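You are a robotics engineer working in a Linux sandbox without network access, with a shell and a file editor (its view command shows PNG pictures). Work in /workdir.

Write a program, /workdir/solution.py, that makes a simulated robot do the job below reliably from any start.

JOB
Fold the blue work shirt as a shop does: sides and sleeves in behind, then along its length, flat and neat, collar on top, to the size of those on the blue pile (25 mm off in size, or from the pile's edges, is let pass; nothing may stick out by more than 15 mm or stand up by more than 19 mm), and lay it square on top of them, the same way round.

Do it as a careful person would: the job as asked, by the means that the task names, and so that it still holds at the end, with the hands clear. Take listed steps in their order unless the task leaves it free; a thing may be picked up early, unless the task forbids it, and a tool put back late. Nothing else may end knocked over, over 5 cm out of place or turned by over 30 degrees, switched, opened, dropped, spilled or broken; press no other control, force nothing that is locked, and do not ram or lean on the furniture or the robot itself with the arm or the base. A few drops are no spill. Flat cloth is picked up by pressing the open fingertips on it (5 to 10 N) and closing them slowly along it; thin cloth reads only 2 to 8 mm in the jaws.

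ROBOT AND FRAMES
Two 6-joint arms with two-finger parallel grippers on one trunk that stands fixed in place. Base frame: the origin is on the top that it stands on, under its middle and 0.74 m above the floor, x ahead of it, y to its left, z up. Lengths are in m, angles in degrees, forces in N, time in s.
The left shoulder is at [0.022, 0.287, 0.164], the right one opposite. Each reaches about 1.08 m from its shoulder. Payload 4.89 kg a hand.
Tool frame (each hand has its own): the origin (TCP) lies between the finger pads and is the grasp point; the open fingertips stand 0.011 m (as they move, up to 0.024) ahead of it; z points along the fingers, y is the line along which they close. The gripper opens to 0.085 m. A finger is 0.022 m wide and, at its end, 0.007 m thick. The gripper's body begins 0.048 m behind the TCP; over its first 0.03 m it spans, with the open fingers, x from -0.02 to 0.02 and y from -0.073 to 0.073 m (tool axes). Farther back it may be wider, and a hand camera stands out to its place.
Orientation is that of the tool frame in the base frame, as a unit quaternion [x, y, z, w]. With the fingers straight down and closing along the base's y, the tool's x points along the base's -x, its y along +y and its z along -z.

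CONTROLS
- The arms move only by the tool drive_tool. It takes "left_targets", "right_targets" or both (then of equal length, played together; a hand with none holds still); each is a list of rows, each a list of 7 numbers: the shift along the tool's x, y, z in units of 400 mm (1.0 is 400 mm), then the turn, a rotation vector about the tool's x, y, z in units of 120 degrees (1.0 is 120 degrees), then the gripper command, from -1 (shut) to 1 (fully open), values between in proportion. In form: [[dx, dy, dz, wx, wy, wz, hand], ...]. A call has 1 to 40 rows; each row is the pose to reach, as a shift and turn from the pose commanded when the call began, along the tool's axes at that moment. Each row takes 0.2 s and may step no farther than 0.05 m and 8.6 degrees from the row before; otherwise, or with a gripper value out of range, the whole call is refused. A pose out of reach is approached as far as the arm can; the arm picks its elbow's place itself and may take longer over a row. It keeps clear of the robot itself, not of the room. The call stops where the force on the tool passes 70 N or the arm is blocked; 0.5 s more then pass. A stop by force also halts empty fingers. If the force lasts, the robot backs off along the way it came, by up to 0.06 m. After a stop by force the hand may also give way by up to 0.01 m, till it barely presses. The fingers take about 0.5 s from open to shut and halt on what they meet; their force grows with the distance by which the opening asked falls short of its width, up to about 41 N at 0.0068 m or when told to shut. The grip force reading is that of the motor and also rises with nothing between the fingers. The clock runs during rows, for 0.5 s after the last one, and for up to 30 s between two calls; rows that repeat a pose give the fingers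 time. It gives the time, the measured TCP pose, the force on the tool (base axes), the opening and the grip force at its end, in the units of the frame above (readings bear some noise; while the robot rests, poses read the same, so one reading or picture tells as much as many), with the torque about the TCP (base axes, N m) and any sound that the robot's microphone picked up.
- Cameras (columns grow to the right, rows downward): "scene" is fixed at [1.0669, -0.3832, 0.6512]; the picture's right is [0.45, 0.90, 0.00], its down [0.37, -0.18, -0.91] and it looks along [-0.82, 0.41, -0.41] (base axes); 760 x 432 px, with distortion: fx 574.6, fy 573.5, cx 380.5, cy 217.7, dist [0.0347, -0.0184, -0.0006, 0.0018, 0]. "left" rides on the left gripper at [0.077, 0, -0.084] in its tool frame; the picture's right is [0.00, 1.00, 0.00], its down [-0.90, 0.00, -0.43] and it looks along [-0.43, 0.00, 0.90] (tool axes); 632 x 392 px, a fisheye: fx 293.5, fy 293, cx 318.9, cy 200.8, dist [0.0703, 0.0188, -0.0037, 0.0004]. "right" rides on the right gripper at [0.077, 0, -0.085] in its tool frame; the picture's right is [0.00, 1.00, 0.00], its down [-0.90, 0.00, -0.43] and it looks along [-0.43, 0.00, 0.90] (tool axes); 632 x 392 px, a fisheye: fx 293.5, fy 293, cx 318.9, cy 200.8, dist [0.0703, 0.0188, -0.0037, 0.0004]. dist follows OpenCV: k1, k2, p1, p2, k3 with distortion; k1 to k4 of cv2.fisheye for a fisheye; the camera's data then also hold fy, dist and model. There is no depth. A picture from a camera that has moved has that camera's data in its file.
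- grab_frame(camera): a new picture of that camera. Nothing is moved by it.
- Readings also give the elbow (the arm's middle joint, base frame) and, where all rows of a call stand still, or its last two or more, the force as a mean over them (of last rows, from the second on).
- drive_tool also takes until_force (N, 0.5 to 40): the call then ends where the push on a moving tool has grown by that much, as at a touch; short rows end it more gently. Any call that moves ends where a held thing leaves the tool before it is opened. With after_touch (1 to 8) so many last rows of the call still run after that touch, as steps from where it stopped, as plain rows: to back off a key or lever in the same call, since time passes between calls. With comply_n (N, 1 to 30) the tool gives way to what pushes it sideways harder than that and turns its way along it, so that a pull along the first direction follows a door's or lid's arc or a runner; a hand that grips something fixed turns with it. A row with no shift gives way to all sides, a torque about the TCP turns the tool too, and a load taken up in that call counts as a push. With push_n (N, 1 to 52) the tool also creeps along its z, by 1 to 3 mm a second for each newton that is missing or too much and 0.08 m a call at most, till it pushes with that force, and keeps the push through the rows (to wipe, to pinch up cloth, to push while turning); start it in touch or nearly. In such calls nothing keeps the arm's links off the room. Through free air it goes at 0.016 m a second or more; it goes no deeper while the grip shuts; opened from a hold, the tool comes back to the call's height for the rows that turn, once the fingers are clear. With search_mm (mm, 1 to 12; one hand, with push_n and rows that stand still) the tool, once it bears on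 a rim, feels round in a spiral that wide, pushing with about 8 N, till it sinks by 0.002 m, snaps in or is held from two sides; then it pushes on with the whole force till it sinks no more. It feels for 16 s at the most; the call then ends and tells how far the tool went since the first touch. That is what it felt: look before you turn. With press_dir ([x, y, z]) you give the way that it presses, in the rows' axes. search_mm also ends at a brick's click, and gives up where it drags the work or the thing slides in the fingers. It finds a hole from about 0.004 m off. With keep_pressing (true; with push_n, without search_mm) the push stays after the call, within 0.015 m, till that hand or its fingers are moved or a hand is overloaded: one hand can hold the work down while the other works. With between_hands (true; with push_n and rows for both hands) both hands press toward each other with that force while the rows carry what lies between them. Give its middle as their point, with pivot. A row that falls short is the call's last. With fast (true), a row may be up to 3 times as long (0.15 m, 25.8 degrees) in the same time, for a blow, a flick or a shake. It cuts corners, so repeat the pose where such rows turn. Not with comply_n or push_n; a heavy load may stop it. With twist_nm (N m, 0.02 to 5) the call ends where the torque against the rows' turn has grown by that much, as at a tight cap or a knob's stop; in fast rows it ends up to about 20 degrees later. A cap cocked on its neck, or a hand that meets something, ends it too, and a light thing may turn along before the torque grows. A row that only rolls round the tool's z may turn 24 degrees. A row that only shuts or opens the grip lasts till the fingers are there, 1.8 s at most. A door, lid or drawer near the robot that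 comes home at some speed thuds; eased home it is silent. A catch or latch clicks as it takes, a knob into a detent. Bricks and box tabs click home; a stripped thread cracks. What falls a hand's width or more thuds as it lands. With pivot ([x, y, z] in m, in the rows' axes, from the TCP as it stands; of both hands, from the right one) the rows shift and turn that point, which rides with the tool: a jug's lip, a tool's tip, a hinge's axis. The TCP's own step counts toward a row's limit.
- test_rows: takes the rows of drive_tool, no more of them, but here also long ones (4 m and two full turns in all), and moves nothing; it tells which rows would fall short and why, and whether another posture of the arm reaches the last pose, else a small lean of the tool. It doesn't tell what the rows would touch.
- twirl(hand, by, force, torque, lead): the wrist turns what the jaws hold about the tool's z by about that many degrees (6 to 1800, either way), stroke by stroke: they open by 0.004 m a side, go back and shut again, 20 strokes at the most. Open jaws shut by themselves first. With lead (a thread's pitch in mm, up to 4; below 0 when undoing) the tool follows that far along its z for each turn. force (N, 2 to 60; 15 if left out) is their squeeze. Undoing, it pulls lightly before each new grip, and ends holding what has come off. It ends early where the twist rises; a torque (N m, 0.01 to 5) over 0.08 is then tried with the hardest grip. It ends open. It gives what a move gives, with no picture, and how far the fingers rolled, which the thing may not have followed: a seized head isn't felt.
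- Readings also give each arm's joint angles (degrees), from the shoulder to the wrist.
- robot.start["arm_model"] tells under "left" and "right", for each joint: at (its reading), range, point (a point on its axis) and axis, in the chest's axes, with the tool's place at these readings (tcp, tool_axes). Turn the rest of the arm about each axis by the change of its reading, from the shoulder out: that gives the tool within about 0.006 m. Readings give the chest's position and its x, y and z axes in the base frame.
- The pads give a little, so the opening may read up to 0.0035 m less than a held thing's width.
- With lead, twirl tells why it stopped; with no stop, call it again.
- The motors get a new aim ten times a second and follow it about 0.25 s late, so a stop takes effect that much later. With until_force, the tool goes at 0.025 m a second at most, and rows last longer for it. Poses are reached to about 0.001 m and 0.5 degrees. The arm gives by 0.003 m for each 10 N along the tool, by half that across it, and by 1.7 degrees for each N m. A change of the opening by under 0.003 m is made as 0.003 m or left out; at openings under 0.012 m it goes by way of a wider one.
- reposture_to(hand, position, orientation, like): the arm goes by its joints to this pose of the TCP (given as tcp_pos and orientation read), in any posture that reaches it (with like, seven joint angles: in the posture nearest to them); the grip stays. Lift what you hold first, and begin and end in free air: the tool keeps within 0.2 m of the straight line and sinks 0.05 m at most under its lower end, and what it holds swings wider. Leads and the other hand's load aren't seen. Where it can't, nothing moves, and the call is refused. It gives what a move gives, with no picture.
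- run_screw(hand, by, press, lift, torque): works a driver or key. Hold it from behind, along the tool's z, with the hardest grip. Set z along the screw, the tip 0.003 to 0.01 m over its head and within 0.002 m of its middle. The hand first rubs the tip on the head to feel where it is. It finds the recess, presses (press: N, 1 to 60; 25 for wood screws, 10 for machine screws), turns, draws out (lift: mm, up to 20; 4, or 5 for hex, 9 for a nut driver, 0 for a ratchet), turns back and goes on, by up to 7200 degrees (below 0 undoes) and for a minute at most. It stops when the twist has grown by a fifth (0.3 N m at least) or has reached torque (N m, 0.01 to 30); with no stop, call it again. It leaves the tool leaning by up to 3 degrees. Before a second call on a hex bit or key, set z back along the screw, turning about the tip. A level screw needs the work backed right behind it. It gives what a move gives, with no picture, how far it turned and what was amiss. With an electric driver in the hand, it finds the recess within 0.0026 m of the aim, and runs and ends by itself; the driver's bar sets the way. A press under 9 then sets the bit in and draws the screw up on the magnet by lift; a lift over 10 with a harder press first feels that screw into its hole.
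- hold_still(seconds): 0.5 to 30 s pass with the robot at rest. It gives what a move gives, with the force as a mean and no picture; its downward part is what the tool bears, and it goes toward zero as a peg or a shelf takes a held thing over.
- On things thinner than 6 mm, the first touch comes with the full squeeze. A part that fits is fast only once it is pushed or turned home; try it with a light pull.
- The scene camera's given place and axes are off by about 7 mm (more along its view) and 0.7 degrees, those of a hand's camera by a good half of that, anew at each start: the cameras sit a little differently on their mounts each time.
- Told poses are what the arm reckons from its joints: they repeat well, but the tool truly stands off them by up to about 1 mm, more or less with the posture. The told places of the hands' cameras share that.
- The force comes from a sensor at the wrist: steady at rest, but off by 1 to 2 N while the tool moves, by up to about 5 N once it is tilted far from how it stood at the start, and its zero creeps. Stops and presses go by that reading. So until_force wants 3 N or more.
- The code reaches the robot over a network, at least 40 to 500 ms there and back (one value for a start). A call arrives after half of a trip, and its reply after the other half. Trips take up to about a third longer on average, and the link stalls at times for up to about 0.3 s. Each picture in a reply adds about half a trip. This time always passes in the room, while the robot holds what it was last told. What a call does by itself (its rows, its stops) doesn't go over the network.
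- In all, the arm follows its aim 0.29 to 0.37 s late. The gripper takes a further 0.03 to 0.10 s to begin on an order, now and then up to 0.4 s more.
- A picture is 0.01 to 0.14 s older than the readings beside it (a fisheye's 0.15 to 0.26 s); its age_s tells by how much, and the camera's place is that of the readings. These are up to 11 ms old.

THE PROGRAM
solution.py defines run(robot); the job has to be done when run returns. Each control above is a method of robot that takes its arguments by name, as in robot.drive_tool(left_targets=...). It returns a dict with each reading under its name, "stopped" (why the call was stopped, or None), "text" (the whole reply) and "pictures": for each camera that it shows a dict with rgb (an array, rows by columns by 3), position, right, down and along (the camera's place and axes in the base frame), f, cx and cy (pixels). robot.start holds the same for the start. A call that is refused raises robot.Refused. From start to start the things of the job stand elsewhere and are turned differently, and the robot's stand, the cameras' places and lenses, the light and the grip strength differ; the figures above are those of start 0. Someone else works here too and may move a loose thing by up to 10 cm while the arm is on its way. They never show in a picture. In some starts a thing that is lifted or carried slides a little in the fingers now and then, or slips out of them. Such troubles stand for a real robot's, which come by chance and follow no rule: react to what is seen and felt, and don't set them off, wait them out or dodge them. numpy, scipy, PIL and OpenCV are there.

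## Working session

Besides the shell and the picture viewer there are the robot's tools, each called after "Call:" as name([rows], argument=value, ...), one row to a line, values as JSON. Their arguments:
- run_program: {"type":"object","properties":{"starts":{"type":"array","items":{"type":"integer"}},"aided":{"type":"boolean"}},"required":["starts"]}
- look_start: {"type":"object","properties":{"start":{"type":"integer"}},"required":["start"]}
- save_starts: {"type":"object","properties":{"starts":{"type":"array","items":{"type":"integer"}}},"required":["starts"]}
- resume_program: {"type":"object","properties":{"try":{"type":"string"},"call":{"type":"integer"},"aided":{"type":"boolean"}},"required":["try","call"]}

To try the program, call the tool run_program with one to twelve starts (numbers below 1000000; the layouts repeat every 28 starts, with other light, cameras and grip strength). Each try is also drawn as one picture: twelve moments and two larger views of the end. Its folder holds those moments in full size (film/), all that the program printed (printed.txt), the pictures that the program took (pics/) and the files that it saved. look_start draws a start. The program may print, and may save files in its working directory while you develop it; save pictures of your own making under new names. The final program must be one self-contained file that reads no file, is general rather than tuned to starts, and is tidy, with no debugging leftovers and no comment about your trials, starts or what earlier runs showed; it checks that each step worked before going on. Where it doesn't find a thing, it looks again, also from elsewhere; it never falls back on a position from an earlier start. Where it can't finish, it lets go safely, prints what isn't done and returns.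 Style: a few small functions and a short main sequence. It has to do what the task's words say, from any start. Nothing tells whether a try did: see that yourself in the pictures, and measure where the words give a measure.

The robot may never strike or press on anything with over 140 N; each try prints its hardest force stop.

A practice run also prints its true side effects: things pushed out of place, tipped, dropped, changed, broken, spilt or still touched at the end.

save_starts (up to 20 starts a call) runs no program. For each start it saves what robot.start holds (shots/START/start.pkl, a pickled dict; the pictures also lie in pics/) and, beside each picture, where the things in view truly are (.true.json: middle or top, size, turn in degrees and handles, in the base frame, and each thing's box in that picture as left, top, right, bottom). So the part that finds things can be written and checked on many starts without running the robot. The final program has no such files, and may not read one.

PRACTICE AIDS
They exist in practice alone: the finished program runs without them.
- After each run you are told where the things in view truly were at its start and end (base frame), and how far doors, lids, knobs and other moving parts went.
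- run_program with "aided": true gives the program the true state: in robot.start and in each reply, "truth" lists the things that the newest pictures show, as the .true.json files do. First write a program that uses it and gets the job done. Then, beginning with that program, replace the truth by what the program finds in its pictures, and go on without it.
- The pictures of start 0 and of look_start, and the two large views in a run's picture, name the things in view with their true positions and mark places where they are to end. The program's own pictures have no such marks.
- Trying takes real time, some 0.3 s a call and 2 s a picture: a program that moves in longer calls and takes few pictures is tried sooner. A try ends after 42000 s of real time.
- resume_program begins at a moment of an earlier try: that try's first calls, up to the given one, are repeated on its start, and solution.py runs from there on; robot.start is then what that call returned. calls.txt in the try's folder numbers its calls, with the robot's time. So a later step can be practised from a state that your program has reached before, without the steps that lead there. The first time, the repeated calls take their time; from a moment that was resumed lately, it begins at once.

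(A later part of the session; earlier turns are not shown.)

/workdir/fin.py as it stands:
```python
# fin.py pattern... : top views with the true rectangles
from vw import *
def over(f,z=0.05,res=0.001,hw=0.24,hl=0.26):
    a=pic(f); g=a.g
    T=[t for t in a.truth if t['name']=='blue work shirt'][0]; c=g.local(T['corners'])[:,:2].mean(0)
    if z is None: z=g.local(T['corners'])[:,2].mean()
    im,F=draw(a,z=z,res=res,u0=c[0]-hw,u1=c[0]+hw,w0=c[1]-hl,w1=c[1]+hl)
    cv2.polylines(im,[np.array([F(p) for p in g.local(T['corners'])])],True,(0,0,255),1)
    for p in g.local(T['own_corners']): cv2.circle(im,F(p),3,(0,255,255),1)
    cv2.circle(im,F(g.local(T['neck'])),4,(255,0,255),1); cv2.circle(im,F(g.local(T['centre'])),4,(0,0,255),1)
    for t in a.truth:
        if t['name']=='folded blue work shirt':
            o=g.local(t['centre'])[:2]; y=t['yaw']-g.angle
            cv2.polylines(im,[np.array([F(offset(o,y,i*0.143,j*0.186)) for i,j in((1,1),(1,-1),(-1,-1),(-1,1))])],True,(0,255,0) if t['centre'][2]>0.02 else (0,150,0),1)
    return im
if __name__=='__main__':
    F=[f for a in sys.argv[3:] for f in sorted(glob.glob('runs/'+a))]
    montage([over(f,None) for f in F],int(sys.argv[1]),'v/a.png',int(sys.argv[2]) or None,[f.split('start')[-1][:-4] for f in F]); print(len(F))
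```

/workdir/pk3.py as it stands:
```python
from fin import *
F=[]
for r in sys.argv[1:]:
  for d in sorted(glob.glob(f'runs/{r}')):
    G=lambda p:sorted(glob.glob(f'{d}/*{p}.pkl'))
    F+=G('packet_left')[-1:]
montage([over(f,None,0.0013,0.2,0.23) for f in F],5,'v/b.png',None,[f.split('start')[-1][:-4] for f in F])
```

Call:
run_program(starts=[308,310,311,313,314,316,319,320,321,322,330,341], aided=true)

```text
start 308: the program ran to its end; ended at 326 s after 103 calls; force stops 0; side effects: none; picture: runs/032_start308/film.png
truly, at the start (base frame, m): blue work shirt middle [0.219, 0.003, 0.045], its own corners (two of the hem, then the upper outer ends) [[0.213, -0.007, 0.055], [0.303, -0.017, 0.001], [0.234, -0.018, 0.001], [0.263, 0.121, 0.001]], the middle of its top edge [0.237, 0.037, 0.004], 13% lying open; folded blue work shirt middle [0.539, 0.302, 0.029], turned 58.0 degrees; folded blue work shirt middle [0.537, 0.306, 0.009], turned 55.0 degrees
truly, at the end (base frame, m): blue work shirt middle [0.543, 0.303, 0.05], its own corners (two of the hem, then the upper outer ends) [[0.417, 0.303, 0.041], [0.529, 0.417, 0.041], [0.444, 0.312, 0.063], [0.519, 0.396, 0.049]], the middle of its top edge [0.383, 0.415, 0.041], 29% lying open

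start 310: the program ran to its end; ended at 363 s after 122 calls; force stops 0; side effects: none; picture: runs/032_start310/film.png
truly, at the start (base frame, m): blue work shirt middle [0.339, -0.027, 0.045], its own corners (two of the hem, then the upper outer ends) [[0.329, -0.034, 0.055], [0.408, -0.079, 0.002], [0.345, -0.053, 0.001], [0.427, 0.063, 0.001]], the middle of its top edge [0.369, -0.003, 0.004], 13% lying open; folded blue work shirt middle [0.718, 0.412, 0.029], turned 41.0 degrees; folded blue work shirt middle [0.724, 0.425, 0.009], turned 39.0 degrees
truly, at the end (base frame, m): blue work shirt middle [0.728, 0.404, 0.051], its own corners (two of the hem, then the upper outer ends) [[0.582, 0.436, 0.046], [0.721, 0.507, 0.041], [0.646, 0.44, 0.06], [0.663, 0.465, 0.041]], the middle of its top edge [0.596, 0.539, 0.041], 29% lying open

start 311: the program ran to its end; ended at 316 s after 103 calls; force stops 0; side effects: none; picture: runs/032_start311/film.png
truly, at the start (base frame, m): blue work shirt middle [0.331, -0.038, 0.045], its own corners (two of the hem, then the upper outer ends) [[0.327, -0.049, 0.055], [0.417, -0.049, 0.002], [0.349, -0.058, 0.001], [0.363, 0.084, 0.001]], the middle of its top edge [0.345, -0.002, 0.004], 13% lying open; folded blue work shirt middle [0.59, 0.256, 0.029], turned 48.0 degrees; folded blue work shirt middle [0.59, 0.263, 0.009], turned 45.0 degrees
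truly, at the end (base frame, m): blue work shirt middle [0.597, 0.247, 0.05], its own corners (two of the hem, then the upper outer ends) [[0.463, 0.246, 0.043], [0.606, 0.344, 0.041], [0.513, 0.264, 0.064], [0.54, 0.318, 0.041]], the middle of its top edge [0.45, 0.368, 0.041], 29% lying open

start 313: the program ran to its end; ended at 405 s after 146 calls; force stops 0; side effects: none; picture: runs/032_start313/film.png
truly, at the start (base frame, m): blue work shirt middle [0.217, 0.201, 0.045], its own corners (two of the hem, then the upper outer ends) [[0.213, 0.189, 0.055], [0.303, 0.193, 0.002], [0.236, 0.181, 0.001], [0.243, 0.324, 0.001]], the middle of its top edge [0.23, 0.237, 0.004], 13% lying open; folded blue work shirt middle [0.259, 0.667, 0.029], turned 89.0 degrees
truly, at the end (base frame, m): blue work shirt middle [0.282, 0.673, 0.05], its own corners (two of the hem, then the upper outer ends) [[0.15, 0.633, 0.044], [0.164, 0.738, 0.042], [0.202, 0.624, 0.058], [0.216, 0.731, 0.048]], the middle of its top edge [0.088, 0.68, 0.041], 29% lying open

start 314: the program ran to its end; ended at 393 s after 119 calls; force stops 0; side effects: none; picture: runs/032_start314/film.png
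truly, at the start (base frame, m): blue work shirt middle [0.365, 0.058, 0.045], its own corners (two of the hem, then the upper outer ends) [[0.362, 0.046, 0.055], [0.452, 0.054, 0.001], [0.385, 0.039, 0.001], [0.385, 0.182, 0.001]], the middle of its top edge [0.376, 0.095, 0.004], 13% lying open; folded blue work shirt middle [0.667, 0.428, 0.029], turned 47.0 degrees; folded blue work shirt middle [0.667, 0.437, 0.009], turned 44.0 degrees
truly, at the end (base frame, m): blue work shirt middle [0.668, 0.419, 0.05], its own corners (two of the hem, then the upper outer ends) [[0.545, 0.479, 0.05], [0.633, 0.564, 0.043], [0.577, 0.44, 0.061], [0.645, 0.511, 0.05]], the middle of its top edge [0.507, 0.529, 0.041], 29% lying open

start 316: the program ran to its end; ended at 303 s after 103 calls; force stops 0; side effects: none; picture: runs/032_start316/film.png
truly, at the start (base frame, m): blue work shirt middle [0.306, -0.031, 0.045], its own corners (two of the hem, then the upper outer ends) [[0.299, -0.041, 0.055], [0.389, -0.057, 0.002], [0.32, -0.054, 0.001], [0.359, 0.083, 0.001]], the middle of its top edge [0.327, 0.002, 0.004], 13% lying open; folded blue work shirt middle [0.674, 0.339, 0.029], turned 44.0 degrees; folded blue work shirt middle [0.677, 0.35, 0.009], turned 41.0 degrees
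truly, at the end (base frame, m): blue work shirt middle [0.678, 0.347, 0.051], its own corners (two of the hem, then the upper outer ends) [[0.574, 0.421, 0.041], [0.653, 0.469, 0.041], [0.591, 0.355, 0.056], [0.641, 0.443, 0.047]], the middle of its top edge [0.531, 0.472, 0.041], 28% lying open

start 319: the program ran to its end; ended at 312 s after 106 calls; force stops 0; side effects: none; picture: runs/032_start319/film.png
truly, at the start (base frame, m): blue work shirt middle [0.354, -0.043, 0.045], its own corners (two of the hem, then the upper outer ends) [[0.345, -0.051, 0.055], [0.426, -0.092, 0.002], [0.361, -0.069, 0.001], [0.436, 0.052, 0.001]], the middle of its top edge [0.383, -0.018, 0.004], 13% lying open; folded blue work shirt middle [0.726, 0.349, 0.029], turned 53.0 degrees; folded blue work shirt middle [0.722, 0.352, 0.009], turned 50.0 degrees
truly, at the end (base frame, m): blue work shirt middle [0.754, 0.344, 0.052], its own corners (two of the hem, then the upper outer ends) [[0.631, 0.398, 0.041], [0.681, 0.446, 0.046], [0.673, 0.367, 0.059], [0.738, 0.446, 0.067]], the middle of its top edge [0.598, 0.447, 0.043], 26% lying open

start 320: the program ran to its end; ended at 462 s after 143 calls; force stops 0; side effects: shirt pile was pushed out of place; picture: runs/032_start320/film.png
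truly, at the start (base frame, m): blue work shirt middle [0.286, 0.141, 0.045], its own corners (two of the hem, then the upper outer ends) [[0.286, 0.13, 0.055], [0.371, 0.16, 0.001], [0.31, 0.129, 0.001], [0.275, 0.267, 0.001]], the middle of its top edge [0.287, 0.18, 0.004], 13% lying open; folded blue work shirt middle [0.291, 0.659, 0.029], turned 91.0 degrees; folded blue work shirt middle [0.284, 0.666, 0.009], turned 89.0 degrees
truly, at the end (base frame, m): blue work shirt middle [0.375, 0.541, 0.05], its own corners (two of the hem, then the upper outer ends) [[0.259, 0.425, 0.043], [0.278, 0.613, 0.041], [0.285, 0.505, 0.052], [0.307, 0.575, 0.051]], the middle of its top edge [0.177, 0.545, 0.041], 31% lying open
The job is not finished: the pile did not slide

start 321: the program ran to its end; ended at 299 s after 108 calls; force stops 0; side effects: none; picture: runs/032_start321/film.png
truly, at the start (base frame, m): blue work shirt middle [0.363, 0.023, 0.045], its own corners (two of the hem, then the upper outer ends) [[0.357, 0.013, 0.055], [0.445, -0.006, 0.001], [0.377, 0.0, 0.001], [0.419, 0.135, 0.001]], the middle of its top edge [0.385, 0.055, 0.004], 13% lying open; folded blue work shirt middle [0.657, 0.382, 0.029], turned 52.0 degrees; folded blue work shirt middle [0.654, 0.386, 0.009], turned 49.0 degrees
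truly, at the end (base frame, m): blue work shirt middle [0.66, 0.384, 0.05], its own corners (two of the hem, then the upper outer ends) [[0.515, 0.387, 0.041], [0.606, 0.508, 0.041], [0.568, 0.404, 0.057], [0.614, 0.45, 0.049]], the middle of its top edge [0.499, 0.501, 0.041], 31% lying open

start 322: the program ran to its end; ended at 877 s after 275 calls; force stops 0; side effects: none; picture: runs/032_start322/film.png
truly, at the start (base frame, m): blue work shirt middle [0.27, -0.083, 0.045], its own corners (two of the hem, then the upper outer ends) [[0.263, -0.093, 0.055], [0.351, -0.113, 0.002], [0.283, -0.106, 0.001], [0.328, 0.029, 0.001]], the middle of its top edge [0.292, -0.051, 0.004], 13% lying open; folded blue work shirt middle [0.608, 0.367, 0.029], turned 43.0 degrees; folded blue work shirt middle [0.612, 0.379, 0.009], turned 40.0 degrees
truly, at the end (base frame, m): blue work shirt middle [0.619, 0.36, 0.051], its own corners (two of the hem, then the upper outer ends) [[0.481, 0.392, 0.041], [0.59, 0.475, 0.042], [0.528, 0.394, 0.06], [0.563, 0.438, 0.04]], the middle of its top edge [0.479, 0.485, 0.042], 29% lying open
Starting afresh: the shirt does not lie square on the pile

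start 330: the program ran to its end; ended at 986 s after 341 calls; force stops 0; side effects: shirt pile was pushed out of place; shirt pile was pushed out of place; picture: runs/032_start330/film.png
truly, at the start (base frame, m): blue work shirt middle [0.206, -0.061, 0.045], its own corners (two of the hem, then the upper outer ends) [[0.197, -0.068, 0.055], [0.277, -0.11, 0.002], [0.213, -0.087, 0.001], [0.29, 0.033, 0.001]], the middle of its top edge [0.236, -0.035, 0.004], 13% lying open; folded blue work shirt middle [0.442, 0.207, 0.029], turned 43.0 degrees; folded blue work shirt middle [0.446, 0.218, 0.009], turned 41.0 degrees
truly, at the end (base frame, m): blue work shirt middle [0.26, 0.009, 0.047], its own corners (two of the hem, then the upper outer ends) [[0.264, 0.042, 0.025], [0.256, 0.063, 0.035], [0.212, 0.007, 0.059], [0.286, 0.065, 0.054]], the middle of its top edge [0.224, 0.064, 0.009], 13% lying open
Starting afresh: the pile did not slide
Starting afresh: the pile did not slide
The shirt is not done: a move fell short
The job is not finished: the pile did not slide

start 341: the program ran to its end; ended at 425 s after 140 calls; force stops 0; side effects: none; picture: runs/032_start341/film.png
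truly, at the start (base frame, m): blue work shirt middle [0.217, 0.201, 0.045], its own corners (two of the hem, then the upper outer ends) [[0.213, 0.189, 0.055], [0.303, 0.193, 0.002], [0.236, 0.181, 0.001], [0.243, 0.324, 0.001]], the middle of its top edge [0.23, 0.237, 0.004], 13% lying open; folded blue work shirt middle [0.259, 0.667, 0.029], turned 89.0 degrees; folded blue work shirt middle [0.254, 0.677, 0.009], turned 87.0 degrees
truly, at the end (base frame, m): blue work shirt middle [0.288, 0.677, 0.05], its own corners (two of the hem, then the upper outer ends) [[0.162, 0.616, 0.041], [0.183, 0.737, 0.041], [0.218, 0.624, 0.058], [0.218, 0.735, 0.049]], the middle of its top edge [0.097, 0.677, 0.041], 29% lying open
```

```bash
cd /workdir; python sm.py 032 2>&1 | cut -c1-260 | head -120; python pk3.py '032*'
```

```text
032_start308 wall 3179 tip 0.50 | tip 0.75 | sh 0.54 0.13 | flat True | 
   F 0.444 0.166 1.004 0.259 0.681 0.007 top 0.025 | jaw 0.0068 0.006 | 
   F 0.211 0.160 0.708 0.274 0.368 0.004 top 0.039 | 
   F 0.197 0.256 89.324 0.279 0.370 0.005 top 0.037 | jaw 0.0121 0.0071 | (pre-pat top 0.037) | (pre-pat top 0.086) | (pre-pat top 0.086) | (pre-pat top 0.073) | over 0.010 top 0.073
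032_start310 wall 3502 tip 0.50 | tip 0.74 | sh 0.58 0.08 | flat True | 
   F 0.438 0.162 1.575 0.261 0.676 0.008 top 0.026 | jaw 0.0085 0.0085 | 
   F 0.209 0.150 0.875 0.283 0.360 0.006 top 0.04 | STOP 62 turn_packet t 181.6 wall 2327 | l [0.181, 0.309stopped in row 3 (right hand): the held thing left the tool; the commanded pose  | 
   F 0.196 0.230 91.133 0.275 0.364 0.006 top 0.04 | jaw 0.0115 0.0069 | (pre-pat top 0.04) | (pre-pat top 0.085) | (pre-pat top 0.085) | (pre-pat top 0.075) | over 0.011 top 0.075
032_start311 wall 3214 tip 0.50 | tip 0.74 | sh 0.59 0.12 | flat True | 
   F 0.446 0.162 1.062 0.266 0.678 0.007 top 0.024 | jaw 0.0074 0.0086 | 
   F 0.213 0.155 0.755 0.279 0.369 0.009 top 0.035 | 
   F 0.196 0.218 90.748 0.279 0.373 0.008 top 0.037 | jaw 0.0113 0.0086 | (pre-pat top 0.037) | (pre-pat top 0.085) | (pre-pat top 0.085) | (pre-pat top 0.077) | over 0.009 top 0.077
032_start313 wall 3773 tip 0.49 | tip 0.73 | sh 0.39 0.11 | flat True | 
   F 0.436 0.168 0.787 0.260 0.678 0.009 top 0.027 | jaw 0.0085 0.0064 | 
   F 0.361 0.161 -0.799 0.275 0.362 0.004 top 0.037 | 
   F 0.168 0.182 92.221 0.280 0.367 0.003 top 0.035 | jaw 0.01 0.0081 | (pre-pat top 0.082) | (pre-pat top 0.082) | (pre-pat top 0.082) | (pre-pat top 0.072) | over 0.007 top 0.072
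032_start314 wall 3927 tip 0.49 | tip 0.73 | sh 0.56 0.11 | flat False | flat False | flat True | 
   F 0.442 0.154 -0.324 0.259 0.681 0.008 top 0.031 | jaw 0.0081 0.006 | 
   F 0.210 0.153 -1.584 0.279 0.369 0.010 top 0.037 | 
   F 0.184 0.235 91.042 0.281 0.378 0.004 top 0.039 | jaw 0.0108 0.0096 | (pre-pat top 0.039) | (pre-pat top 0.087) | (pre-pat top 0.087) | (pre-pat top 0.072) | over 0.009 top 0.072
032_start316 wall 3233 tip 0.48 | tip 0.74 | sh 0.49 0.17 | flat True | 
   F 0.448 0.153 1.035 0.254 0.691 0.011 top 0.023 | jaw 0.0081 0.0073 | 
   F 0.210 0.146 0.820 0.269 0.375 0.014 top 0.037 | 
   F 0.178 0.220 92.806 0.263 0.383 0.010 top 0.039 | jaw 0.0108 0.01 | (pre-pat top 0.039) | (pre-pat top 0.086) | (pre-pat top 0.086) | (pre-pat top 0.075) | over 0.009 top 0.075
032_start319 wall 3417 tip 0.50 | tip 0.77 | sh 0.59 0.08 | flat True | 
   F 0.428 0.159 1.463 0.255 0.673 0.013 top 0.025 | jaw 0.008 0.0061 | 
   F 0.212 0.147 -0.279 0.278 0.363 0.009 top 0.038 | 
   F 0.194 0.231 88.703 0.273 0.373 0.009 top 0.037 | jaw 0.0065 0.0065 | jaw 0.0065 | jaw 0.0123 0.0065 | (pre-pat top 0.037) | (pre-pat top 0.085) | (pre-pat top 0.085) | (pre-pat top 0.078) | over 0.005 top 0.078
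032_start320 wall 3924 tip 0.49 | tip 0.72 | sh 0.31 0.16 | flat True | 
   F 0.451 0.167 0.770 0.274 0.667 0.014 top 0.029 | jaw 0.0073 0.0076 | 
   F 0.362 0.166 -0.454 0.288 0.369 0.005 top 0.043 | 
   F 0.164 0.206 91.837 0.291 0.369 0.005 top 0.041 | jaw 0.0092 0.0067 | (pre-pat top 0.041) | (pre-pat top 0.09) | (pre-pat top 0.09) | (pre-pat top 0.073) | over 0.014 top 0.073
032_start321 wall 3233 tip 0.50 | tip 0.78 | sh 0.54 0.10 | flat True | 
   F 0.431 0.173 0.535 0.265 0.669 0.009 top 0.026 | jaw 0.0068 0.0075 | 
   F 0.211 0.170 0.430 0.288 0.372 0.004 top 0.039 | 
   F 0.206 0.269 88.089 0.288 0.373 0.006 top 0.038 | jaw 0.0109 0.0099 | (pre-pat top 0.038) | (pre-pat top 0.08) | (pre-pat top 0.08) | (pre-pat top 0.073) | over 0.012 top 0.073
032_start322 wall 10503 tip 0.50 | tip 0.74 | sh 0.56 0.08 | flat False | flat False | flat True | 
   F 0.434 0.163 0.859 0.266 0.664 0.008 top 0.036 | jaw 0.008 0.0064 | 
   F 0.221 0.159 0.978 0.282 0.367 0.005 top 0.037 | 
   F 0.206 0.225 88.101 0.288 0.368 0.008 top 0.036 | jaw 0.0112 0.0064 | over 0.015 top 0.083 | tip 0.45 | tip 0.61 | tip 0.61 | tip 0.66 | tip 0.61 | tip 0.67 | sh None | sh None | sh None | tip 0.73 | STOP 171 spread>take_diagonal>take_tip t 539.8 wall 534s
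   F 0.435 0.165 0.808 0.253 0.674 0.009 top 0.024 | jaw 0.0084 0.0076 | 
   F 0.213 0.157 -0.556 0.272 0.360 0.006 top 0.04 | 
   F 0.201 0.221 89.431 0.275 0.365 0.008 top 0.039 | jaw 0.0088 0.0072 | (pre-pat top 0.039) | (pre-pat top 0.09) | (pre-pat top 0.09) | (pre-pat top 0.077) | over 0.008 top 0.077
032_start330 wall 7751 tip 0.49 | tip 0.72 | sh 0.53 0.08 | flat True | 
   F 0.441 0.170 0.252 0.269 0.684 0.008 top 0.024 | jaw 0.0056 0.0076 | 
   F 0.209 0.166 0.206 0.297 0.369 0.006 top 0.036 | 
   F 0.193 0.250 90.813 0.290 0.369 0.012 top 0.037 | tip 0.48 | tip 0.70 | tip 0.74 | sh None | sh None | sh None | tip 0.75 | tip 0.71 | sh None | sh None | sh None | tip 0.74 | tip 0.71 | sh None | sh None | sh None | tip 0.78 | sh 0.58 0.10 | flat True | 
   F 0.446 0.171 1.244 0.264 0.684 0.011 top 0.024 | jaw 0.0064 0.0072 | 
   F 0.208 0.160 0.516 0.280 0.366 0.007 top 0.04 | 
   F 0.200 0.240 88.458 0.280 0.367 0.007 top 0.039
032_start341 wall 3835 tip 0.50 | tip 0.74 | sh 0.34 0.13 | flat True | 
   F 0.443 0.158 0.920 0.266 0.670 0.008 top 0.023 | jaw 0.0068 0.0077 | 
   F 0.365 0.155 -0.647 0.274 0.359 0.004 top 0.038 | 
   F 0.164 0.175 93.733 0.275 0.367 0.004 top 0.037 | jaw 0.0097 0.0092 | (pre-pat top 0.09) | (pre-pat top 0.09) | (pre-pat top 0.09) | (pre-pat top 0.076) | over 0.009 top 0.076
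```

```bash
cd /workdir && grep -v "^      truth" runs/032_start320/log.txt | tail -52 | cut -c1-230
```

```text
101 look left packet False
102 packet t 340.0 wall 3323 | l [0.58, 0.187, 0.351] w0.0853 F[-0.2, -0.2, -0.9] | r [0.049, 0.081, 0.357] w0.0853 F[-0.3, -0.1, -0.3] 
103 look left packet False
104 stack>seek t 342.8 wall 3326 | l [0.511, 0.189, 0.552] w0.0853 F[0.5, -0.4, -1.1] | r [0.049, 0.081, 0.357] w0.0853 F[-0.3, 0.3, 0.0] 
105 look left stack>seek False
    find_overhang 0.014112324064626786
106 slide_pile>seek_pile>seek t 345.2 wall 3328 | l [0.509, 0.299, 0.551] w0.0853 F[0.2, -0.6, 0.0] | r [0.049, 0.081, 0.357] w0.0853 F[-0.2, -0.0, -0.4] 
107 look left slide_pile>seek_pile>seek False
    find_pile Slab(centre=array([0.525, 0.177]), collar=np.float64(90.5), width=0.282, length=0.369, ragged=0)
108 slide_pile t 350.3 wall 3340 | l [0.348, 0.172, 0.06] w0.0853 F[0.1, -0.1, 0.2] | r [0.049, 0.081, 0.357] w0.0853 F[-0.3, -0.0, -0.2] 
109 slide_pile t 353.1 wall 3398 | l [0.348, 0.173, 0.018] w0.0853 F[-0.6, -0.6, -0.3] | r [0.049, 0.081, 0.357] w0.0853 F[-0.4, 0.3, -0.2] 
110 slide_pile t 372.3 wall 3723 | l [0.803, 0.182, 0.016] w0.0853 F[-2.8, -0.3, 1.3] | r [0.049, 0.081, 0.357] w0.0853 F[-0.4, -0.1, -0.2] 
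111 slide_pile t 374.3 wall 3742 | l [0.778, 0.183, 0.206] w0.0853 F[0.2, -0.7, -0.5] | r [0.049, 0.081, 0.357] w0.0853 F[-0.3, 0.4, -0.3] 
112 slide_pile>seek_pile>seek t 377.9 wall 3744 | l [0.751, 0.185, 0.55] w0.0853 F[0.2, 0.1, -1.2] | r [0.049, 0.081, 0.357] w0.0853 F[-0.4, -0.1, -0.2] 
113 look left slide_pile>seek_pile>seek False
    find_pile Slab(centre=array([0.986, 0.173]), collar=np.float64(88.5), width=0.282, length=0.369, ragged=0)
114 slide_pile t 383.1 wall 3749 | l [1.161, 0.113, 0.059] w0.0853 F[0.9, -0.1, 0.0] | r [0.049, 0.081, 0.357] w0.0853 F[-0.4, -0.2, -0.2] 
115 slide_pile t 386.0 wall 3751 | l [1.161, 0.113, 0.016] w0.0853 F[0.5, -0.3, 0.1] | r [0.049, 0.081, 0.357] w0.0853 F[-0.3, -0.1, 0.0] 
116 slide_pile t 389.3 wall 3765 | l [1.108, 0.128, 0.017] w0.0853 F[2.5, -0.7, -0.1] | r [0.049, 0.081, 0.357] w0.0853 F[-0.4, 0.1, 0.0] 
117 slide_pile t 391.3 wall 3780 | l [1.132, 0.128, 0.207] w0.0853 F[0.6, -0.2, -0.2] | r [0.049, 0.081, 0.357] w0.0853 F[-0.4, 0.3, -0.1] 
118 slide_pile>seek_pile>seek t 394.9 wall 3783 | l [0.749, 0.182, 0.55] w0.0853 F[0.6, -0.6, -1.0] | r [0.049, 0.081, 0.357] w0.0853 F[-0.5, 0.3, -0.1] 
119 look left slide_pile>seek_pile>seek False
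    find_pile Slab(centre=array([0.982, 0.176]), collar=np.float64(87.5), width=0.282, length=0.369, ragged=0)
120 slide_pile t 400.2 wall 3788 | l [1.156, 0.118, 0.06] w0.0853 F[0.1, -0.1, 1.0] | r [0.049, 0.081, 0.357] w0.0853 F[-0.1, 0.1, 0.1] 
121 slide_pile t 402.9 wall 3790 | l [1.156, 0.117, 0.017] w0.0853 F[0.2, -0.8, 0.5] | r [0.049, 0.081, 0.357] w0.0853 F[-0.0, 0.1, -0.2] 
122 slide_pile t 406.1 wall 3801 | l [1.107, 0.133, 0.017] w0.0853 F[1.6, -1.0, -0.6] | r [0.049, 0.081, 0.357] w0.0853 F[-0.2, 0.2, -0.3] 
123 slide_pile t 408.0 wall 3817 | l [1.131, 0.133, 0.207] w0.0853 F[0.7, 0.1, -0.4] | r [0.049, 0.081, 0.357] w0.0853 F[-0.1, -0.1, -0.2] 
124 slide_pile>seek_pile>seek t 411.6 wall 3820 | l [0.75, 0.186, 0.55] w0.0853 F[-0.2, -0.1, -1.1] | r [0.049, 0.081, 0.357] w0.0853 F[-0.4, 0.1, 0.1] 
125 look left slide_pile>seek_pile>seek False
    find_pile Slab(centre=array([0.98 , 0.179]), collar=np.float64(88.5), width=0.282, length=0.369, ragged=0)
126 slide_pile t 416.8 wall 3825 | l [1.154, 0.138, 0.059] w0.0853 F[0.6, -0.4, 0.3] | r [0.049, 0.081, 0.357] w0.0853 F[-0.5, 0.5, 0.0] 
127 slide_pile t 419.6 wall 3827 | l [1.154, 0.138, 0.016] w0.0853 F[0.9, -0.2, -0.2] | r [0.049, 0.081, 0.357] w0.0853 F[-0.4, 0.3, -0.1] 
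128 slide_pile t 422.6 wall 3837 | l [1.108, 0.148, 0.017] w0.0853 F[1.4, -0.4, -0.3] | r [0.049, 0.081, 0.357] w0.0853 F[-0.5, 0.2, 0.0] 
129 slide_pile t 424.6 wall 3852 | l [1.132, 0.147, 0.208] w0.0853 F[-0.2, -0.4, -0.4] | r [0.049, 0.081, 0.357] w0.0853 F[-0.3, 0.2, 0.4] 
130 slide_pile>seek_pile>seek t 428.2 wall 3854 | l [0.747, 0.178, 0.55] w0.0853 F[0.5, -0.2, -1.4] | r [0.049, 0.081, 0.357] w0.0853 F[-0.2, 0.3, 0.2] 
131 look left slide_pile>seek_pile>seek False
    find_pile Slab(centre=array([0.98 , 0.179]), collar=np.float64(88.5), width=0.282, length=0.369, ragged=0)
132 slide_pile t 433.4 wall 3859 | l [1.156, 0.136, 0.061] w0.0853 F[0.1, 0.0, 0.7] | r [0.049, 0.081, 0.357] w0.0853 F[-0.4, 0.3, 0.0] 
133 slide_pile t 436.2 wall 3861 | l [1.156, 0.135, 0.018] w0.0853 F[0.3, -0.4, 0.5] | r [0.049, 0.081, 0.357] w0.0853 F[-0.4, 0.5, 0.0] 
134 slide_pile t 439.2 wall 3872 | l [1.108, 0.148, 0.017] w0.0853 F[1.3, -1.0, -0.6] | r [0.049, 0.081, 0.357] w0.0853 F[-0.4, 0.3, -0.2] 
135 slide_pile t 441.3 wall 3888 | l [1.133, 0.15, 0.207] w0.0853 F[0.3, -0.7, -0.3] | r [0.049, 0.081, 0.357] w0.0853 F[-0.2, 0.2, 0.0] 
136 slide_pile>seek_pile>seek t 444.9 wall 3891 | l [0.752, 0.187, 0.551] w0.0853 F[-0.1, -0.1, -1.1] | r [0.049, 0.081, 0.357] w0.0853 F[-0.3, 0.4, 0.0] 
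137 look left slide_pile>seek_pile>seek False
    find_pile Slab(centre=array([0.98 , 0.176]), collar=np.float64(88.5), width=0.282, length=0.369, ragged=0)
138 slide_pile t 450.2 wall 3895 | l [1.155, 0.115, 0.06] w0.0853 F[-0.0, 0.2, 0.1] | r [0.049, 0.081, 0.357] w0.0853 F[-0.2, 0.3, 0.0] 
139 slide_pile t 453.0 wall 3897 | l [1.154, 0.115, 0.017] w0.0853 F[0.6, -0.2, 0.3] | r [0.049, 0.081, 0.357] w0.0853 F[-0.1, 0.5, 0.0] 
140 slide_pile t 456.0 wall 3907 | l [1.107, 0.131, 0.017] w0.0853 F[0.1, -0.9, 0.4] | r [0.049, 0.081, 0.357] w0.0853 F[-0.2, 0.3, 0.0] 
141 slide_pile t 458.0 wall 3921 | l [1.133, 0.131, 0.207] w0.0853 F[0.7, -0.6, -0.3] | r [0.049, 0.081, 0.357] w0.0853 F[-0.0, 0.6, -0.1] 
142 slide_pile>seek_pile>seek t 461.6 wall 3924 | l [0.75, 0.181, 0.551] w0.0853 F[0.2, -0.9, -0.8] | r [0.049, 0.081, 0.357] w0.0853 F[-0.2, 0.2, -0.4] 
143 look left slide_pile>seek_pile>seek False
    find_pile Slab(centre=array([0.98 , 0.179]), collar=np.float64(88.5), width=0.282, length=0.369, ragged=0)
end
```

```bash
cd /workdir && grep -v "^      truth" runs/032_start330/log.txt | grep -E "slide_pile |find_pile|table_end|find_folded" | cut -c1-250 | sed -e 's/| r \[[^]]*\] w[0-9.]* F\[[^]]*\]//' | head -90
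```

```text
    find_table_end 1.005000000000001
    find_pile Slab(centre=array([0.461, 0.236]), collar=np.float64(88.5), width=0.282, length=0.369, ragged=0)
    find_pile Slab(centre=array([0.458, 0.236]), collar=np.float64(89.0), width=0.282, length=0.369, ragged=0)
11 slide_pile t 16.8 wall 16 | l [0.281, 0.241, 0.061] w0.0852 F[1.0, 0.6, 0.7]  
12 slide_pile t 19.5 wall 18 | l [0.281, 0.241, 0.017] w0.0852 F[1.2, 0.2, 0.6]  
13 slide_pile t 40.7 wall 50 | l [0.786, 0.239, 0.017] w0.0852 F[-1.6, 0.2, 0.6]  
14 slide_pile t 42.6 wall 52 | l [0.761, 0.239, 0.207] w0.0852 F[0.1, 0.8, 0.7]  
    find_pile Slab(centre=array([0.939, 0.243]), collar=np.float64(90.0), width=0.282, length=0.369, ragged=0)
    find_folded Slab(centre=array([0.441, 0.17 ]), collar=np.float64(0.25208797508183617), width=np.float64(0.2693374240369642), length=np.float64(0.6844553534497622), ragged=np.float64(0.00837954800199038))
    find_folded Slab(centre=array([0.209, 0.166]), collar=np.float64(0.20578513413050958), width=np.float64(0.29695498493779743), length=np.float64(0.3691269183259365), ragged=np.float64(0.006333981999757319))
    find_folded Slab(centre=array([0.193, 0.25 ]), collar=np.float64(90.81346855766107), width=np.float64(0.29041697947571554), length=np.float64(0.3685794849224168), ragged=np.float64(0.011618481441814488))
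    find_pile Slab(centre=array([0.939, 0.243]), collar=np.float64(90.0), width=0.282, length=0.369, ragged=0)
67 stack>slide_pile t 209.5 wall 2334 | l [1.118, 0.238, 0.063] w0.0852 F[0.4, 1.2, 0.4]  
68 stack>slide_pile t 212.2 wall 2337 | l [1.117, 0.238, 0.019] w0.0852 F[1.0, 1.1, 0.4]  
69 stack>slide_pile t 217.2 wall 2344 | l [1.03, 0.241, 0.026] w0.0856 F[-0.1, 0.8, 2.7]  stopped in row 6 (left hand): the force on the tool changed by as much as was asked; the commanded pose now lie
70 stack>slide_pile t 219.1 wall 2346 | l [1.055, 0.243, 0.215] w0.0852 F[0.7, 1.6, -0.3]  
    find_pile Slab(centre=array([0.885, 0.243]), collar=np.float64(90.0), width=0.282, length=0.369, ragged=0)
73 stack>slide_pile t 228.4 wall 2354 | l [1.062, 0.239, 0.06] w0.0852 F[0.6, 0.9, 0.3]  
74 stack>slide_pile t 231.1 wall 2357 | l [1.063, 0.239, 0.017] w0.0852 F[3.3, 1.4, 2.1]  
75 stack>slide_pile t 233.8 wall 2361 | l [1.031, 0.239, 0.025] w0.0852 F[0.5, 0.6, 0.8]  stopped in row 4 (left hand): the force on the tool changed by as much as was asked; the commanded pose now li
76 stack>slide_pile t 235.8 wall 2363 | l [1.056, 0.24, 0.215] w0.0852 F[0.9, 1.1, -0.1]  
    find_pile Slab(centre=array([0.879, 0.246]), collar=np.float64(90.5), width=0.282, length=0.369, ragged=0)
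79 stack>slide_pile t 245.1 wall 2372 | l [1.056, 0.247, 0.059] w0.0852 F[1.0, 1.1, 0.3]  
80 stack>slide_pile t 247.8 wall 2374 | l [1.057, 0.247, 0.016] w0.0852 F[3.6, 0.8, 2.5]  
81 stack>slide_pile t 250.3 wall 2378 | l [1.028, 0.246, 0.026] w0.0852 F[-0.4, 0.6, 1.4]  stopped in row 3 (left hand): the force on the tool changed by as much as was asked; the commanded pose now l
82 stack>slide_pile t 252.3 wall 2381 | l [1.053, 0.247, 0.216] w0.0852 F[0.9, 0.6, -0.2]  
    find_pile Slab(centre=array([0.884, 0.246]), collar=np.float64(92.0), width=0.282, length=0.369, ragged=0)
85 stack>slide_pile t 261.6 wall 2389 | l [1.061, 0.25, 0.061] w0.0852 F[0.4, 0.8, 0.6]  
86 stack>slide_pile t 264.3 wall 2391 | l [1.061, 0.25, 0.018] w0.0852 F[1.9, 0.8, 1.7]  
87 stack>slide_pile t 267.0 wall 2396 | l [1.03, 0.252, 0.025] w0.0856 F[-0.4, -0.2, 2.2]  stopped in row 4 (left hand): the force on the tool changed by as much as was asked; the commanded pose now l
88 stack>slide_pile t 269.0 wall 2397 | l [1.055, 0.253, 0.215] w0.0852 F[0.8, 0.8, 0.7]  
    find_pile Slab(centre=array([0.885, 0.246]), collar=np.float64(90.5), width=0.282, length=0.369, ragged=0)
91 stack>slide_pile t 278.3 wall 2405 | l [1.062, 0.246, 0.06] w0.0852 F[0.4, 1.6, 0.3]  
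92 stack>slide_pile t 281.1 wall 2408 | l [1.062, 0.246, 0.017] w0.0852 F[1.2, 1.2, 1.5]  
93 stack>slide_pile t 283.8 wall 2412 | l [1.03, 0.245, 0.025] w0.0852 F[0.3, -0.3, 1.6]  stopped in row 4 (left hand): the force on the tool changed by as much as was asked; the commanded pose now lie
94 stack>slide_pile t 285.7 wall 2414 | l [1.055, 0.247, 0.215] w0.0852 F[0.3, 0.1, 0.0]  
    find_pile Slab(centre=array([0.885, 0.246]), collar=np.float64(90.0), width=0.282, length=0.369, ragged=0)
97 stack>slide_pile t 295.0 wall 2421 | l [1.062, 0.245, 0.058] w0.0852 F[0.7, 0.7, 0.5]  
98 stack>slide_pile t 297.7 wall 2424 | l [1.062, 0.245, 0.016] w0.0852 F[0.6, -0.1, 1.5]  
99 stack>slide_pile t 300.5 wall 2429 | l [1.029, 0.244, 0.026] w0.0852 F[-0.1, 0.3, 0.6]  stopped in row 4 (left hand): the force on the tool changed by as much as was asked; the commanded pose now l
100 stack>slide_pile t 302.4 wall 2431 | l [1.053, 0.244, 0.216] w0.0852 F[-0.1, 0.4, 0.0]  
    find_pile Slab(centre=array([0.882, 0.249]), collar=np.float64(90.5), width=0.282, length=0.369, ragged=0)
    find_pile Slab(centre=array([0.876, 0.249]), collar=np.float64(90.0), width=0.282, length=0.369, ragged=0)
107 slide_pile t 318.4 wall 2444 | l [0.697, 0.278, 0.061] w0.0852 F[1.2, 0.6, 0.4]  
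108 slide_pile t 321.2 wall 2446 | l [0.697, 0.278, 0.018] w0.0852 F[1.6, 0.6, 1.1]  
109 slide_pile t 325.8 wall 2453 | l [0.786, 0.264, 0.017] w0.0852 F[-0.7, 1.0, 0.9]  
110 slide_pile t 327.7 wall 2455 | l [0.761, 0.264, 0.207] w0.0852 F[0.9, 1.3, 0.1]  
    find_pile Slab(centre=array([0.939, 0.234]), collar=np.float64(89.5), width=0.282, length=0.369, ragged=0)
    find_folded Slab(centre=array([0.446, 0.171]), collar=np.float64(1.2439749842959884), width=np.float64(0.26380752077746245), length=np.float64(0.6837703156062551), ragged=np.float64(0.010883280447979884))
    find_folded Slab(centre=array([0.208, 0.16 ]), collar=np.float64(0.51595210141005), width=np.float64(0.27998823633826914), length=np.float64(0.36595814559448264), ragged=np.float64(0.007405760491440816))
    find_folded Slab(centre=array([0.2 , 0.24]), collar=np.float64(88.45767688372712), width=np.float64(0.2795335839635169), length=np.float64(0.36748232596869146), ragged=np.float64(0.006908648473486989))
    find_pile Slab(centre=array([0.939, 0.234]), collar=np.float64(89.5), width=0.282, length=0.369, ragged=0)
239 stack>slide_pile t 703.3 wall 6325 | l [1.117, 0.233, 0.062] w0.0852 F[0.3, 0.8, 0.8]  
240 stack>slide_pile t 706.1 wall 6327 | l [1.117, 0.233, 0.019] w0.0852 F[-0.4, 0.1, 0.7]  
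241 stack>slide_pile t 711.0 wall 6334 | l [1.03, 0.231, 0.025] w0.0852 F[-0.6, 0.4, 2.7]  stopped in row 6 (left hand): the force on the tool changed by as much as was asked; the commanded pose now l
242 stack>slide_pile t 712.9 wall 6336 | l [1.055, 0.231, 0.214] w0.0852 F[0.1, 0.3, 0.1]  
    find_pile Slab(centre=array([0.885, 0.234]), collar=np.float64(90.0), width=0.282, length=0.369, ragged=0)
245 stack>slide_pile t 722.3 wall 6345 | l [1.063, 0.23, 0.061] w0.0852 F[0.0, 0.3, 0.7]  
246 stack>slide_pile t 725.0 wall 6348 | l [1.064, 0.23, 0.018] w0.0852 F[1.3, 0.4, 1.5]  
247 stack>slide_pile t 727.9 wall 6352 | l [1.028, 0.232, 0.025] w0.0852 F[-0.8, 0.1, 1.1]  stopped in row 4 (left hand): the force on the tool changed by as much as was asked; the commanded pose now 
248 stack>slide_pile t 729.8 wall 6354 | l [1.053, 0.232, 0.216] w0.0852 F[-1.1, 0.1, -0.1]  
    find_pile Slab(centre=array([0.882, 0.234]), collar=np.float64(90.0), width=0.282, length=0.369, ragged=0)
251 stack>slide_pile t 739.3 wall 6363 | l [1.058, 0.23, 0.059] w0.0852 F[-0.6, 0.6, 0.6]  
252 stack>slide_pile t 742.1 wall 6366 | l [1.058, 0.23, 0.017] w0.0852 F[0.5, -0.5, 1.5]  
253 stack>slide_pile t 744.6 wall 6370 | l [1.03, 0.232, 0.024] w0.0852 F[-0.6, 0.0, 1.5]  stopped in row 3 (left hand): the force on the tool changed by as much as was asked; the commanded pose now l
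254 stack>slide_pile t 746.5 wall 6372 | l [1.055, 0.233, 0.214] w0.0852 F[-0.1, 0.8, 0.9]  
    find_pile Slab(centre=array([0.885, 0.234]), collar=np.float64(90.0), width=0.282, length=0.369, ragged=0)
257 stack>slide_pile t 755.9 wall 6380 | l [1.064, 0.234, 0.061] w0.0852 F[-0.1, -0.3, 0.1]  
258 stack>slide_pile t 758.6 wall 6382 | l [1.064, 0.234, 0.018] w0.0852 F[0.6, -0.1, 1.8]  
259 stack>slide_pile t 761.4 wall 6387 | l [1.029, 0.232, 0.025] w0.0852 F[-0.8, 0.4, 1.0]  stopped in row 4 (left hand): the force on the tool changed by as much as was asked; the commanded pose now 
260 stack>slide_pile t 763.4 wall 6390 | l [1.055, 0.232, 0.215] w0.0852 F[0.1, -0.1, -0.1]  
    find_pile Slab(centre=array([0.882, 0.237]), collar=np.float64(90.5), width=0.282, length=0.369, ragged=0)
263 stack>slide_pile t 773.0 wall 6399 | l [1.06, 0.24, 0.06] w0.0852 F[-0.2, 0.1, 0.3]  
264 stack>slide_pile t 775.7 wall 6402 | l [1.06, 0.24, 0.017] w0.0852 F[0.9, 0.7, 1.6]  
265 stack>slide_pile t 778.4 wall 6406 | l [1.03, 0.237, 0.025] w0.0852 F[-0.4, 0.5, 0.9]  stopped in row 3 (left hand): the force on the tool changed by as much as was asked; the commanded pose now l
266 stack>slide_pile t 780.5 wall 6408 | l [1.055, 0.239, 0.215] w0.0852 F[0.2, 0.4, 0.1]  
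    find_pile Slab(centre=array([0.885, 0.234]), collar=np.float64(90.0), width=0.282, length=0.369, ragged=0)
269 stack>slide_pile t 789.8 wall 6416 | l [1.061, 0.23, 0.058] w0.0852 F[-0.5, 0.2, 0.9]  
270 stack>slide_pile t 792.6 wall 6419 | l [1.061, 0.229, 0.016] w0.0852 F[0.9, 0.4, 1.4]  
271 stack>slide_pile t 795.4 wall 6424 | l [1.028, 0.233, 0.025] w0.0852 F[-0.6, 0.1, 0.7]  stopped in row 4 (left hand): the force on the tool changed by as much as was asked; the commanded pose now 
272 stack>slide_pile t 797.3 wall 6426 | l [1.053, 0.234, 0.215] w0.0852 F[0.1, -0.0, 0.0]  
    find_pile Slab(centre=array([0.882, 0.234]), collar=np.float64(90.0), width=0.282, length=0.369, ragged=0)
    find_pile Slab(centre=array([0.876, 0.234]), collar=np.float64(90.0), width=0.282, length=0.369, ragged=0)
279 slide_pile t 813.4 wall 6441 | l [0.7, 0.229, 0.061] w0.0852 F[0.4, 0.3, 0.7]  
280 slide_pile t 816.1 wall 6443 | l [0.7, 0.229, 0.018] w0.0852 F[0.5, -0.4, 0.6]  
281 slide_pile t 820.6 wall 6449 | l [0.786, 0.23, 0.017] w0.0852 F[-1.0, -0.3, 0.8]  
282 slide_pile t 822.5 wall 6451 | l [0.761, 0.231, 0.207] w0.0852 F[-0.1, 0.2, 0.3]  
    find_pile Slab(centre=array([0.939, 0.237]), collar=np.float64(89.5), width=0.282, length=0.369, ragged=0)
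    find_pile Slab(centre=array([0.939, 0.237]), collar=np.float64(89.5), width=0.282, length=0.369, ragged=0)
306 slide_pile t 884.5 wall 7646 | l [1.116, 0.236, 0.061] w0.0852 F[-0.1, 0.6, 0.6]  
```

```bash
cd /workdir && grep -v "^      truth" runs/032_start330/log.txt | sed -n '/^69 /p;/^306 /,$p' | cut -c1-420 | sed -e 's/| r \[[^]]*\] w[0-9.]* F\[[^]]*\]//' | head -20; for r in 028_start302 027_start274; do echo $r; grep -v "^      truth" runs/$r/log.txt | grep -E "slide_pile |find_pile" | cut -c1-250 | sed -e 's/| r \[[^]]*\] w[0-9.]* F\[[^]]*\]//' | head -16; done; ls runs | grep -E "start(22|50|78|274|302)$"; ls runs/032_start330/ runs/032_start330/film | head -80
```

```text
69 stack>slide_pile t 217.2 wall 2344 | l [1.03, 0.241, 0.026] w0.0856 F[-0.1, 0.8, 2.7]  stopped in row 6 (left hand): the force on the tool changed by as much as was asked; the commanded pose now lies on the row's line, as far along as the tool got
306 slide_pile t 884.5 wall 7646 | l [1.116, 0.236, 0.061] w0.0852 F[-0.1, 0.6, 0.6]  
307 slide_pile t 887.2 wall 7648 | l [1.116, 0.236, 0.019] w0.0852 F[0.4, 0.8, 0.4]  
308 slide_pile t 892.1 wall 7655 | l [1.031, 0.235, 0.025] w0.0852 F[-0.6, 0.3, 2.6]  stopped in row 6 (left hand): the force on the tool changed by as much as was asked; the commanded pose now lies on the row's line, as far along as the tool got
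309 slide_pile t 894.0 wall 7657 | l [1.055, 0.235, 0.214] w0.0852 F[-0.3, 0.6, -0.1]  
310 slide_pile>seek_pile>seek t 898.1 wall 7661 | l [0.461, 0.298, 0.55] w0.0852 F[0.9, 0.4, 0.2]  
311 look left slide_pile>seek_pile>seek False
    find_pile Slab(centre=array([0.888, 0.234]), collar=np.float64(90.0), width=0.282, length=0.369, ragged=0)
312 slide_pile t 903.7 wall 7666 | l [1.065, 0.229, 0.062] w0.0852 F[0.1, 0.3, 0.2]  
313 slide_pile t 906.4 wall 7669 | l [1.066, 0.23, 0.019] w0.0852 F[0.6, 0.9, 1.6]  
314 slide_pile t 909.4 wall 7674 | l [1.03, 0.233, 0.025] w0.0852 F[-0.6, 0.1, 0.7]  stopped in row 4 (left hand): the force on the tool changed by as much as was asked; the commanded pose now lies on the row's line, as far along as the tool got
315 slide_pile t 911.3 wall 7676 | l [1.054, 0.234, 0.214] w0.0852 F[0.4, 0.3, 0.3]  
316 slide_pile>seek_pile>seek t 915.5 wall 7679 | l [0.46, 0.299, 0.551] w0.0852 F[0.2, -0.1, 0.4]  
317 look left slide_pile>seek_pile>seek False
    find_pile Slab(centre=array([0.885, 0.234]), collar=np.float64(90.0), width=0.282, length=0.369, ragged=0)
318 slide_pile t 921.2 wall 7685 | l [1.062, 0.231, 0.059] w0.0852 F[-1.0, 0.1, 0.4]  
319 slide_pile t 924.0 wall 7687 | l [1.063, 0.231, 0.017] w0.0852 F[0.8, 0.1, 1.5]  
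320 slide_pile t 926.8 wall 7692 | l [1.028, 0.233, 0.025] w0.0852 F[-0.6, 0.4, 0.6]  stopped in row 4 (left hand): the force on the tool changed by as much as was asked; the commanded pose now lies on the row's line, as far along as the tool got
321 slide_pile t 928.7 wall 7695 | l [1.053, 0.234, 0.216] w0.0852 F[0.0, 0.4, 0.0]  
322 slide_pile>seek_pile>seek t 932.9 wall 7698 | l [0.462, 0.301, 0.551] w0.0852 F[0.1, 0.4, 0.6]  
028_start302
    find_pile Slab(centre=array([0.468, 0.231]), collar=np.float64(90.0), width=0.282, length=0.369, ragged=0)
    find_pile Slab(centre=array([0.467, 0.227]), collar=np.float64(89.0), width=0.282, length=0.369, ragged=0)
11 slide_pile t 21.6 wall 21 | l [0.288, 0.23, 0.062] w0.085 F[-0.1, 0.1, 0.6]  
12 slide_pile t 24.6 wall 23 | l [0.288, 0.23, 0.019] w0.085 F[0.1, -0.4, 0.4]  
13 slide_pile t 31.2 wall 32 | l [0.765, 0.23, 0.025] w0.085 F[0.1, -0.1, 0.2]  
14 slide_pile t 33.2 wall 34 | l [0.764, 0.231, 0.211] w0.085 F[0.9, -0.2, -0.4]  
    find_pile Slab(centre=array([0.942, 0.234]), collar=np.float64(90.0), width=0.282, length=0.369, ragged=0)
    find_pile Slab(centre=array([0.942, 0.234]), collar=np.float64(90.5), width=0.282, length=0.369, ragged=0)
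84 slide_pile t 273.4 wall 4533 | l [1.12, 0.237, 0.063] w0.085 F[-0.1, 0.0, 0.2]  
85 slide_pile t 276.3 wall 4536 | l [1.121, 0.237, 0.02] w0.085 F[-0.2, -0.5, 0.3]  
86 slide_pile t 282.3 wall 4547 | l [0.725, 0.23, 0.026] w0.085 F[0.3, -0.1, 0.1]  
87 slide_pile t 284.1 wall 4549 | l [0.726, 0.23, 0.212] w0.085 F[0.4, -0.2, 0.1]  
    find_pile Slab(centre=array([0.559, 0.228]), collar=np.float64(91.0), width=0.282, length=0.369, ragged=0)
    find_pile Slab(centre=array([0.555, 0.219]), collar=np.float64(89.5), width=0.282, length=0.369, ragged=0)
119 slide_pile t 377.7 wall 5446 | l [0.733, 0.198, 0.061] w0.085 F[0.4, -0.3, 0.4]  
120 slide_pile t 380.7 wall 5476 | l [0.733, 0.197, 0.018] w0.085 F[0.5, -0.5, 0.5]  
027_start274
023_start274
024_start22
024_start50
024_start78
027_start22
028_start302
029_start22
runs/032_start330/:
002_survey_left.pkl
003_survey_right.pkl
006_survey_left.pkl
008_seek_pile_left.pkl
010_slide_pile_left.pkl
016_slide_pile_left.pkl
018_spread_left.pkl
023_spread_left.pkl
025_spread_left.pkl
028_spread_right.pkl
030_spread_right.pkl
035_spread_left.pkl
043_take_fold_line_left.pkl
052_seek_folded_left.pkl
058_seek_folded_left.pkl
064_seek_folded_left.pkl
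066_stack_left.pkl
072_stack_left.pkl
078_stack_left.pkl
084_stack_left.pkl
090_stack_left.pkl
096_stack_left.pkl
102_stack_left.pkl
106_slide_pile_left.pkl
112_slide_pile_left.pkl
114_spread_left.pkl
120_spread_right.pkl
122_spread_right.pkl
125_spread_left.pkl
127_spread_left.pkl
130_spread_right.pkl
132_spread_right.pkl
137_spread_left.pkl
139_spread_left.pkl
141_spread_left.pkl
144_spread_left.pkl
150_spread_left.pkl
152_spread_left.pkl
155_spread_right.pkl
157_spread_right.pkl
162_spread_left.pkl
164_spread_left.pkl
166_spread_left.pkl
169_spread_left.pkl
175_spread_left.pkl
177_spread_left.pkl
180_spread_right.pkl
182_spread_right.pkl
187_spread_left.pkl
189_spread_left.pkl
191_spread_left.pkl
194_spread_left.pkl
200_spread_right.pkl
202_spread_right.pkl
207_spread_left.pkl
215_take_fold_line_left.pkl
224_seek_folded_left.pkl
230_seek_folded_left.pkl
236_seek_folded_left.pkl
238_stack_left.pkl
244_stack_left.pkl
250_stack_left.pkl
256_stack_left.pkl
262_stack_left.pkl
268_stack_left.pkl
274_stack_left.pkl
278_slide_pile_left.pkl
284_slide_pile_left.pkl
286_spread_left.pkl
292_spread_left.pkl
298_spread_left.pkl
305_slide_pile_left.pkl
311_slide_pile_left.pkl
317_slide_pile_left.pkl
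323_slide_pile_left.pkl
329_slide_pile_left.pkl
335_slide_pile_left.pkl
341_slide_pile_left.pkl
calls.txtgrep: runs/027_start274/log.txt: No such file or directory
```

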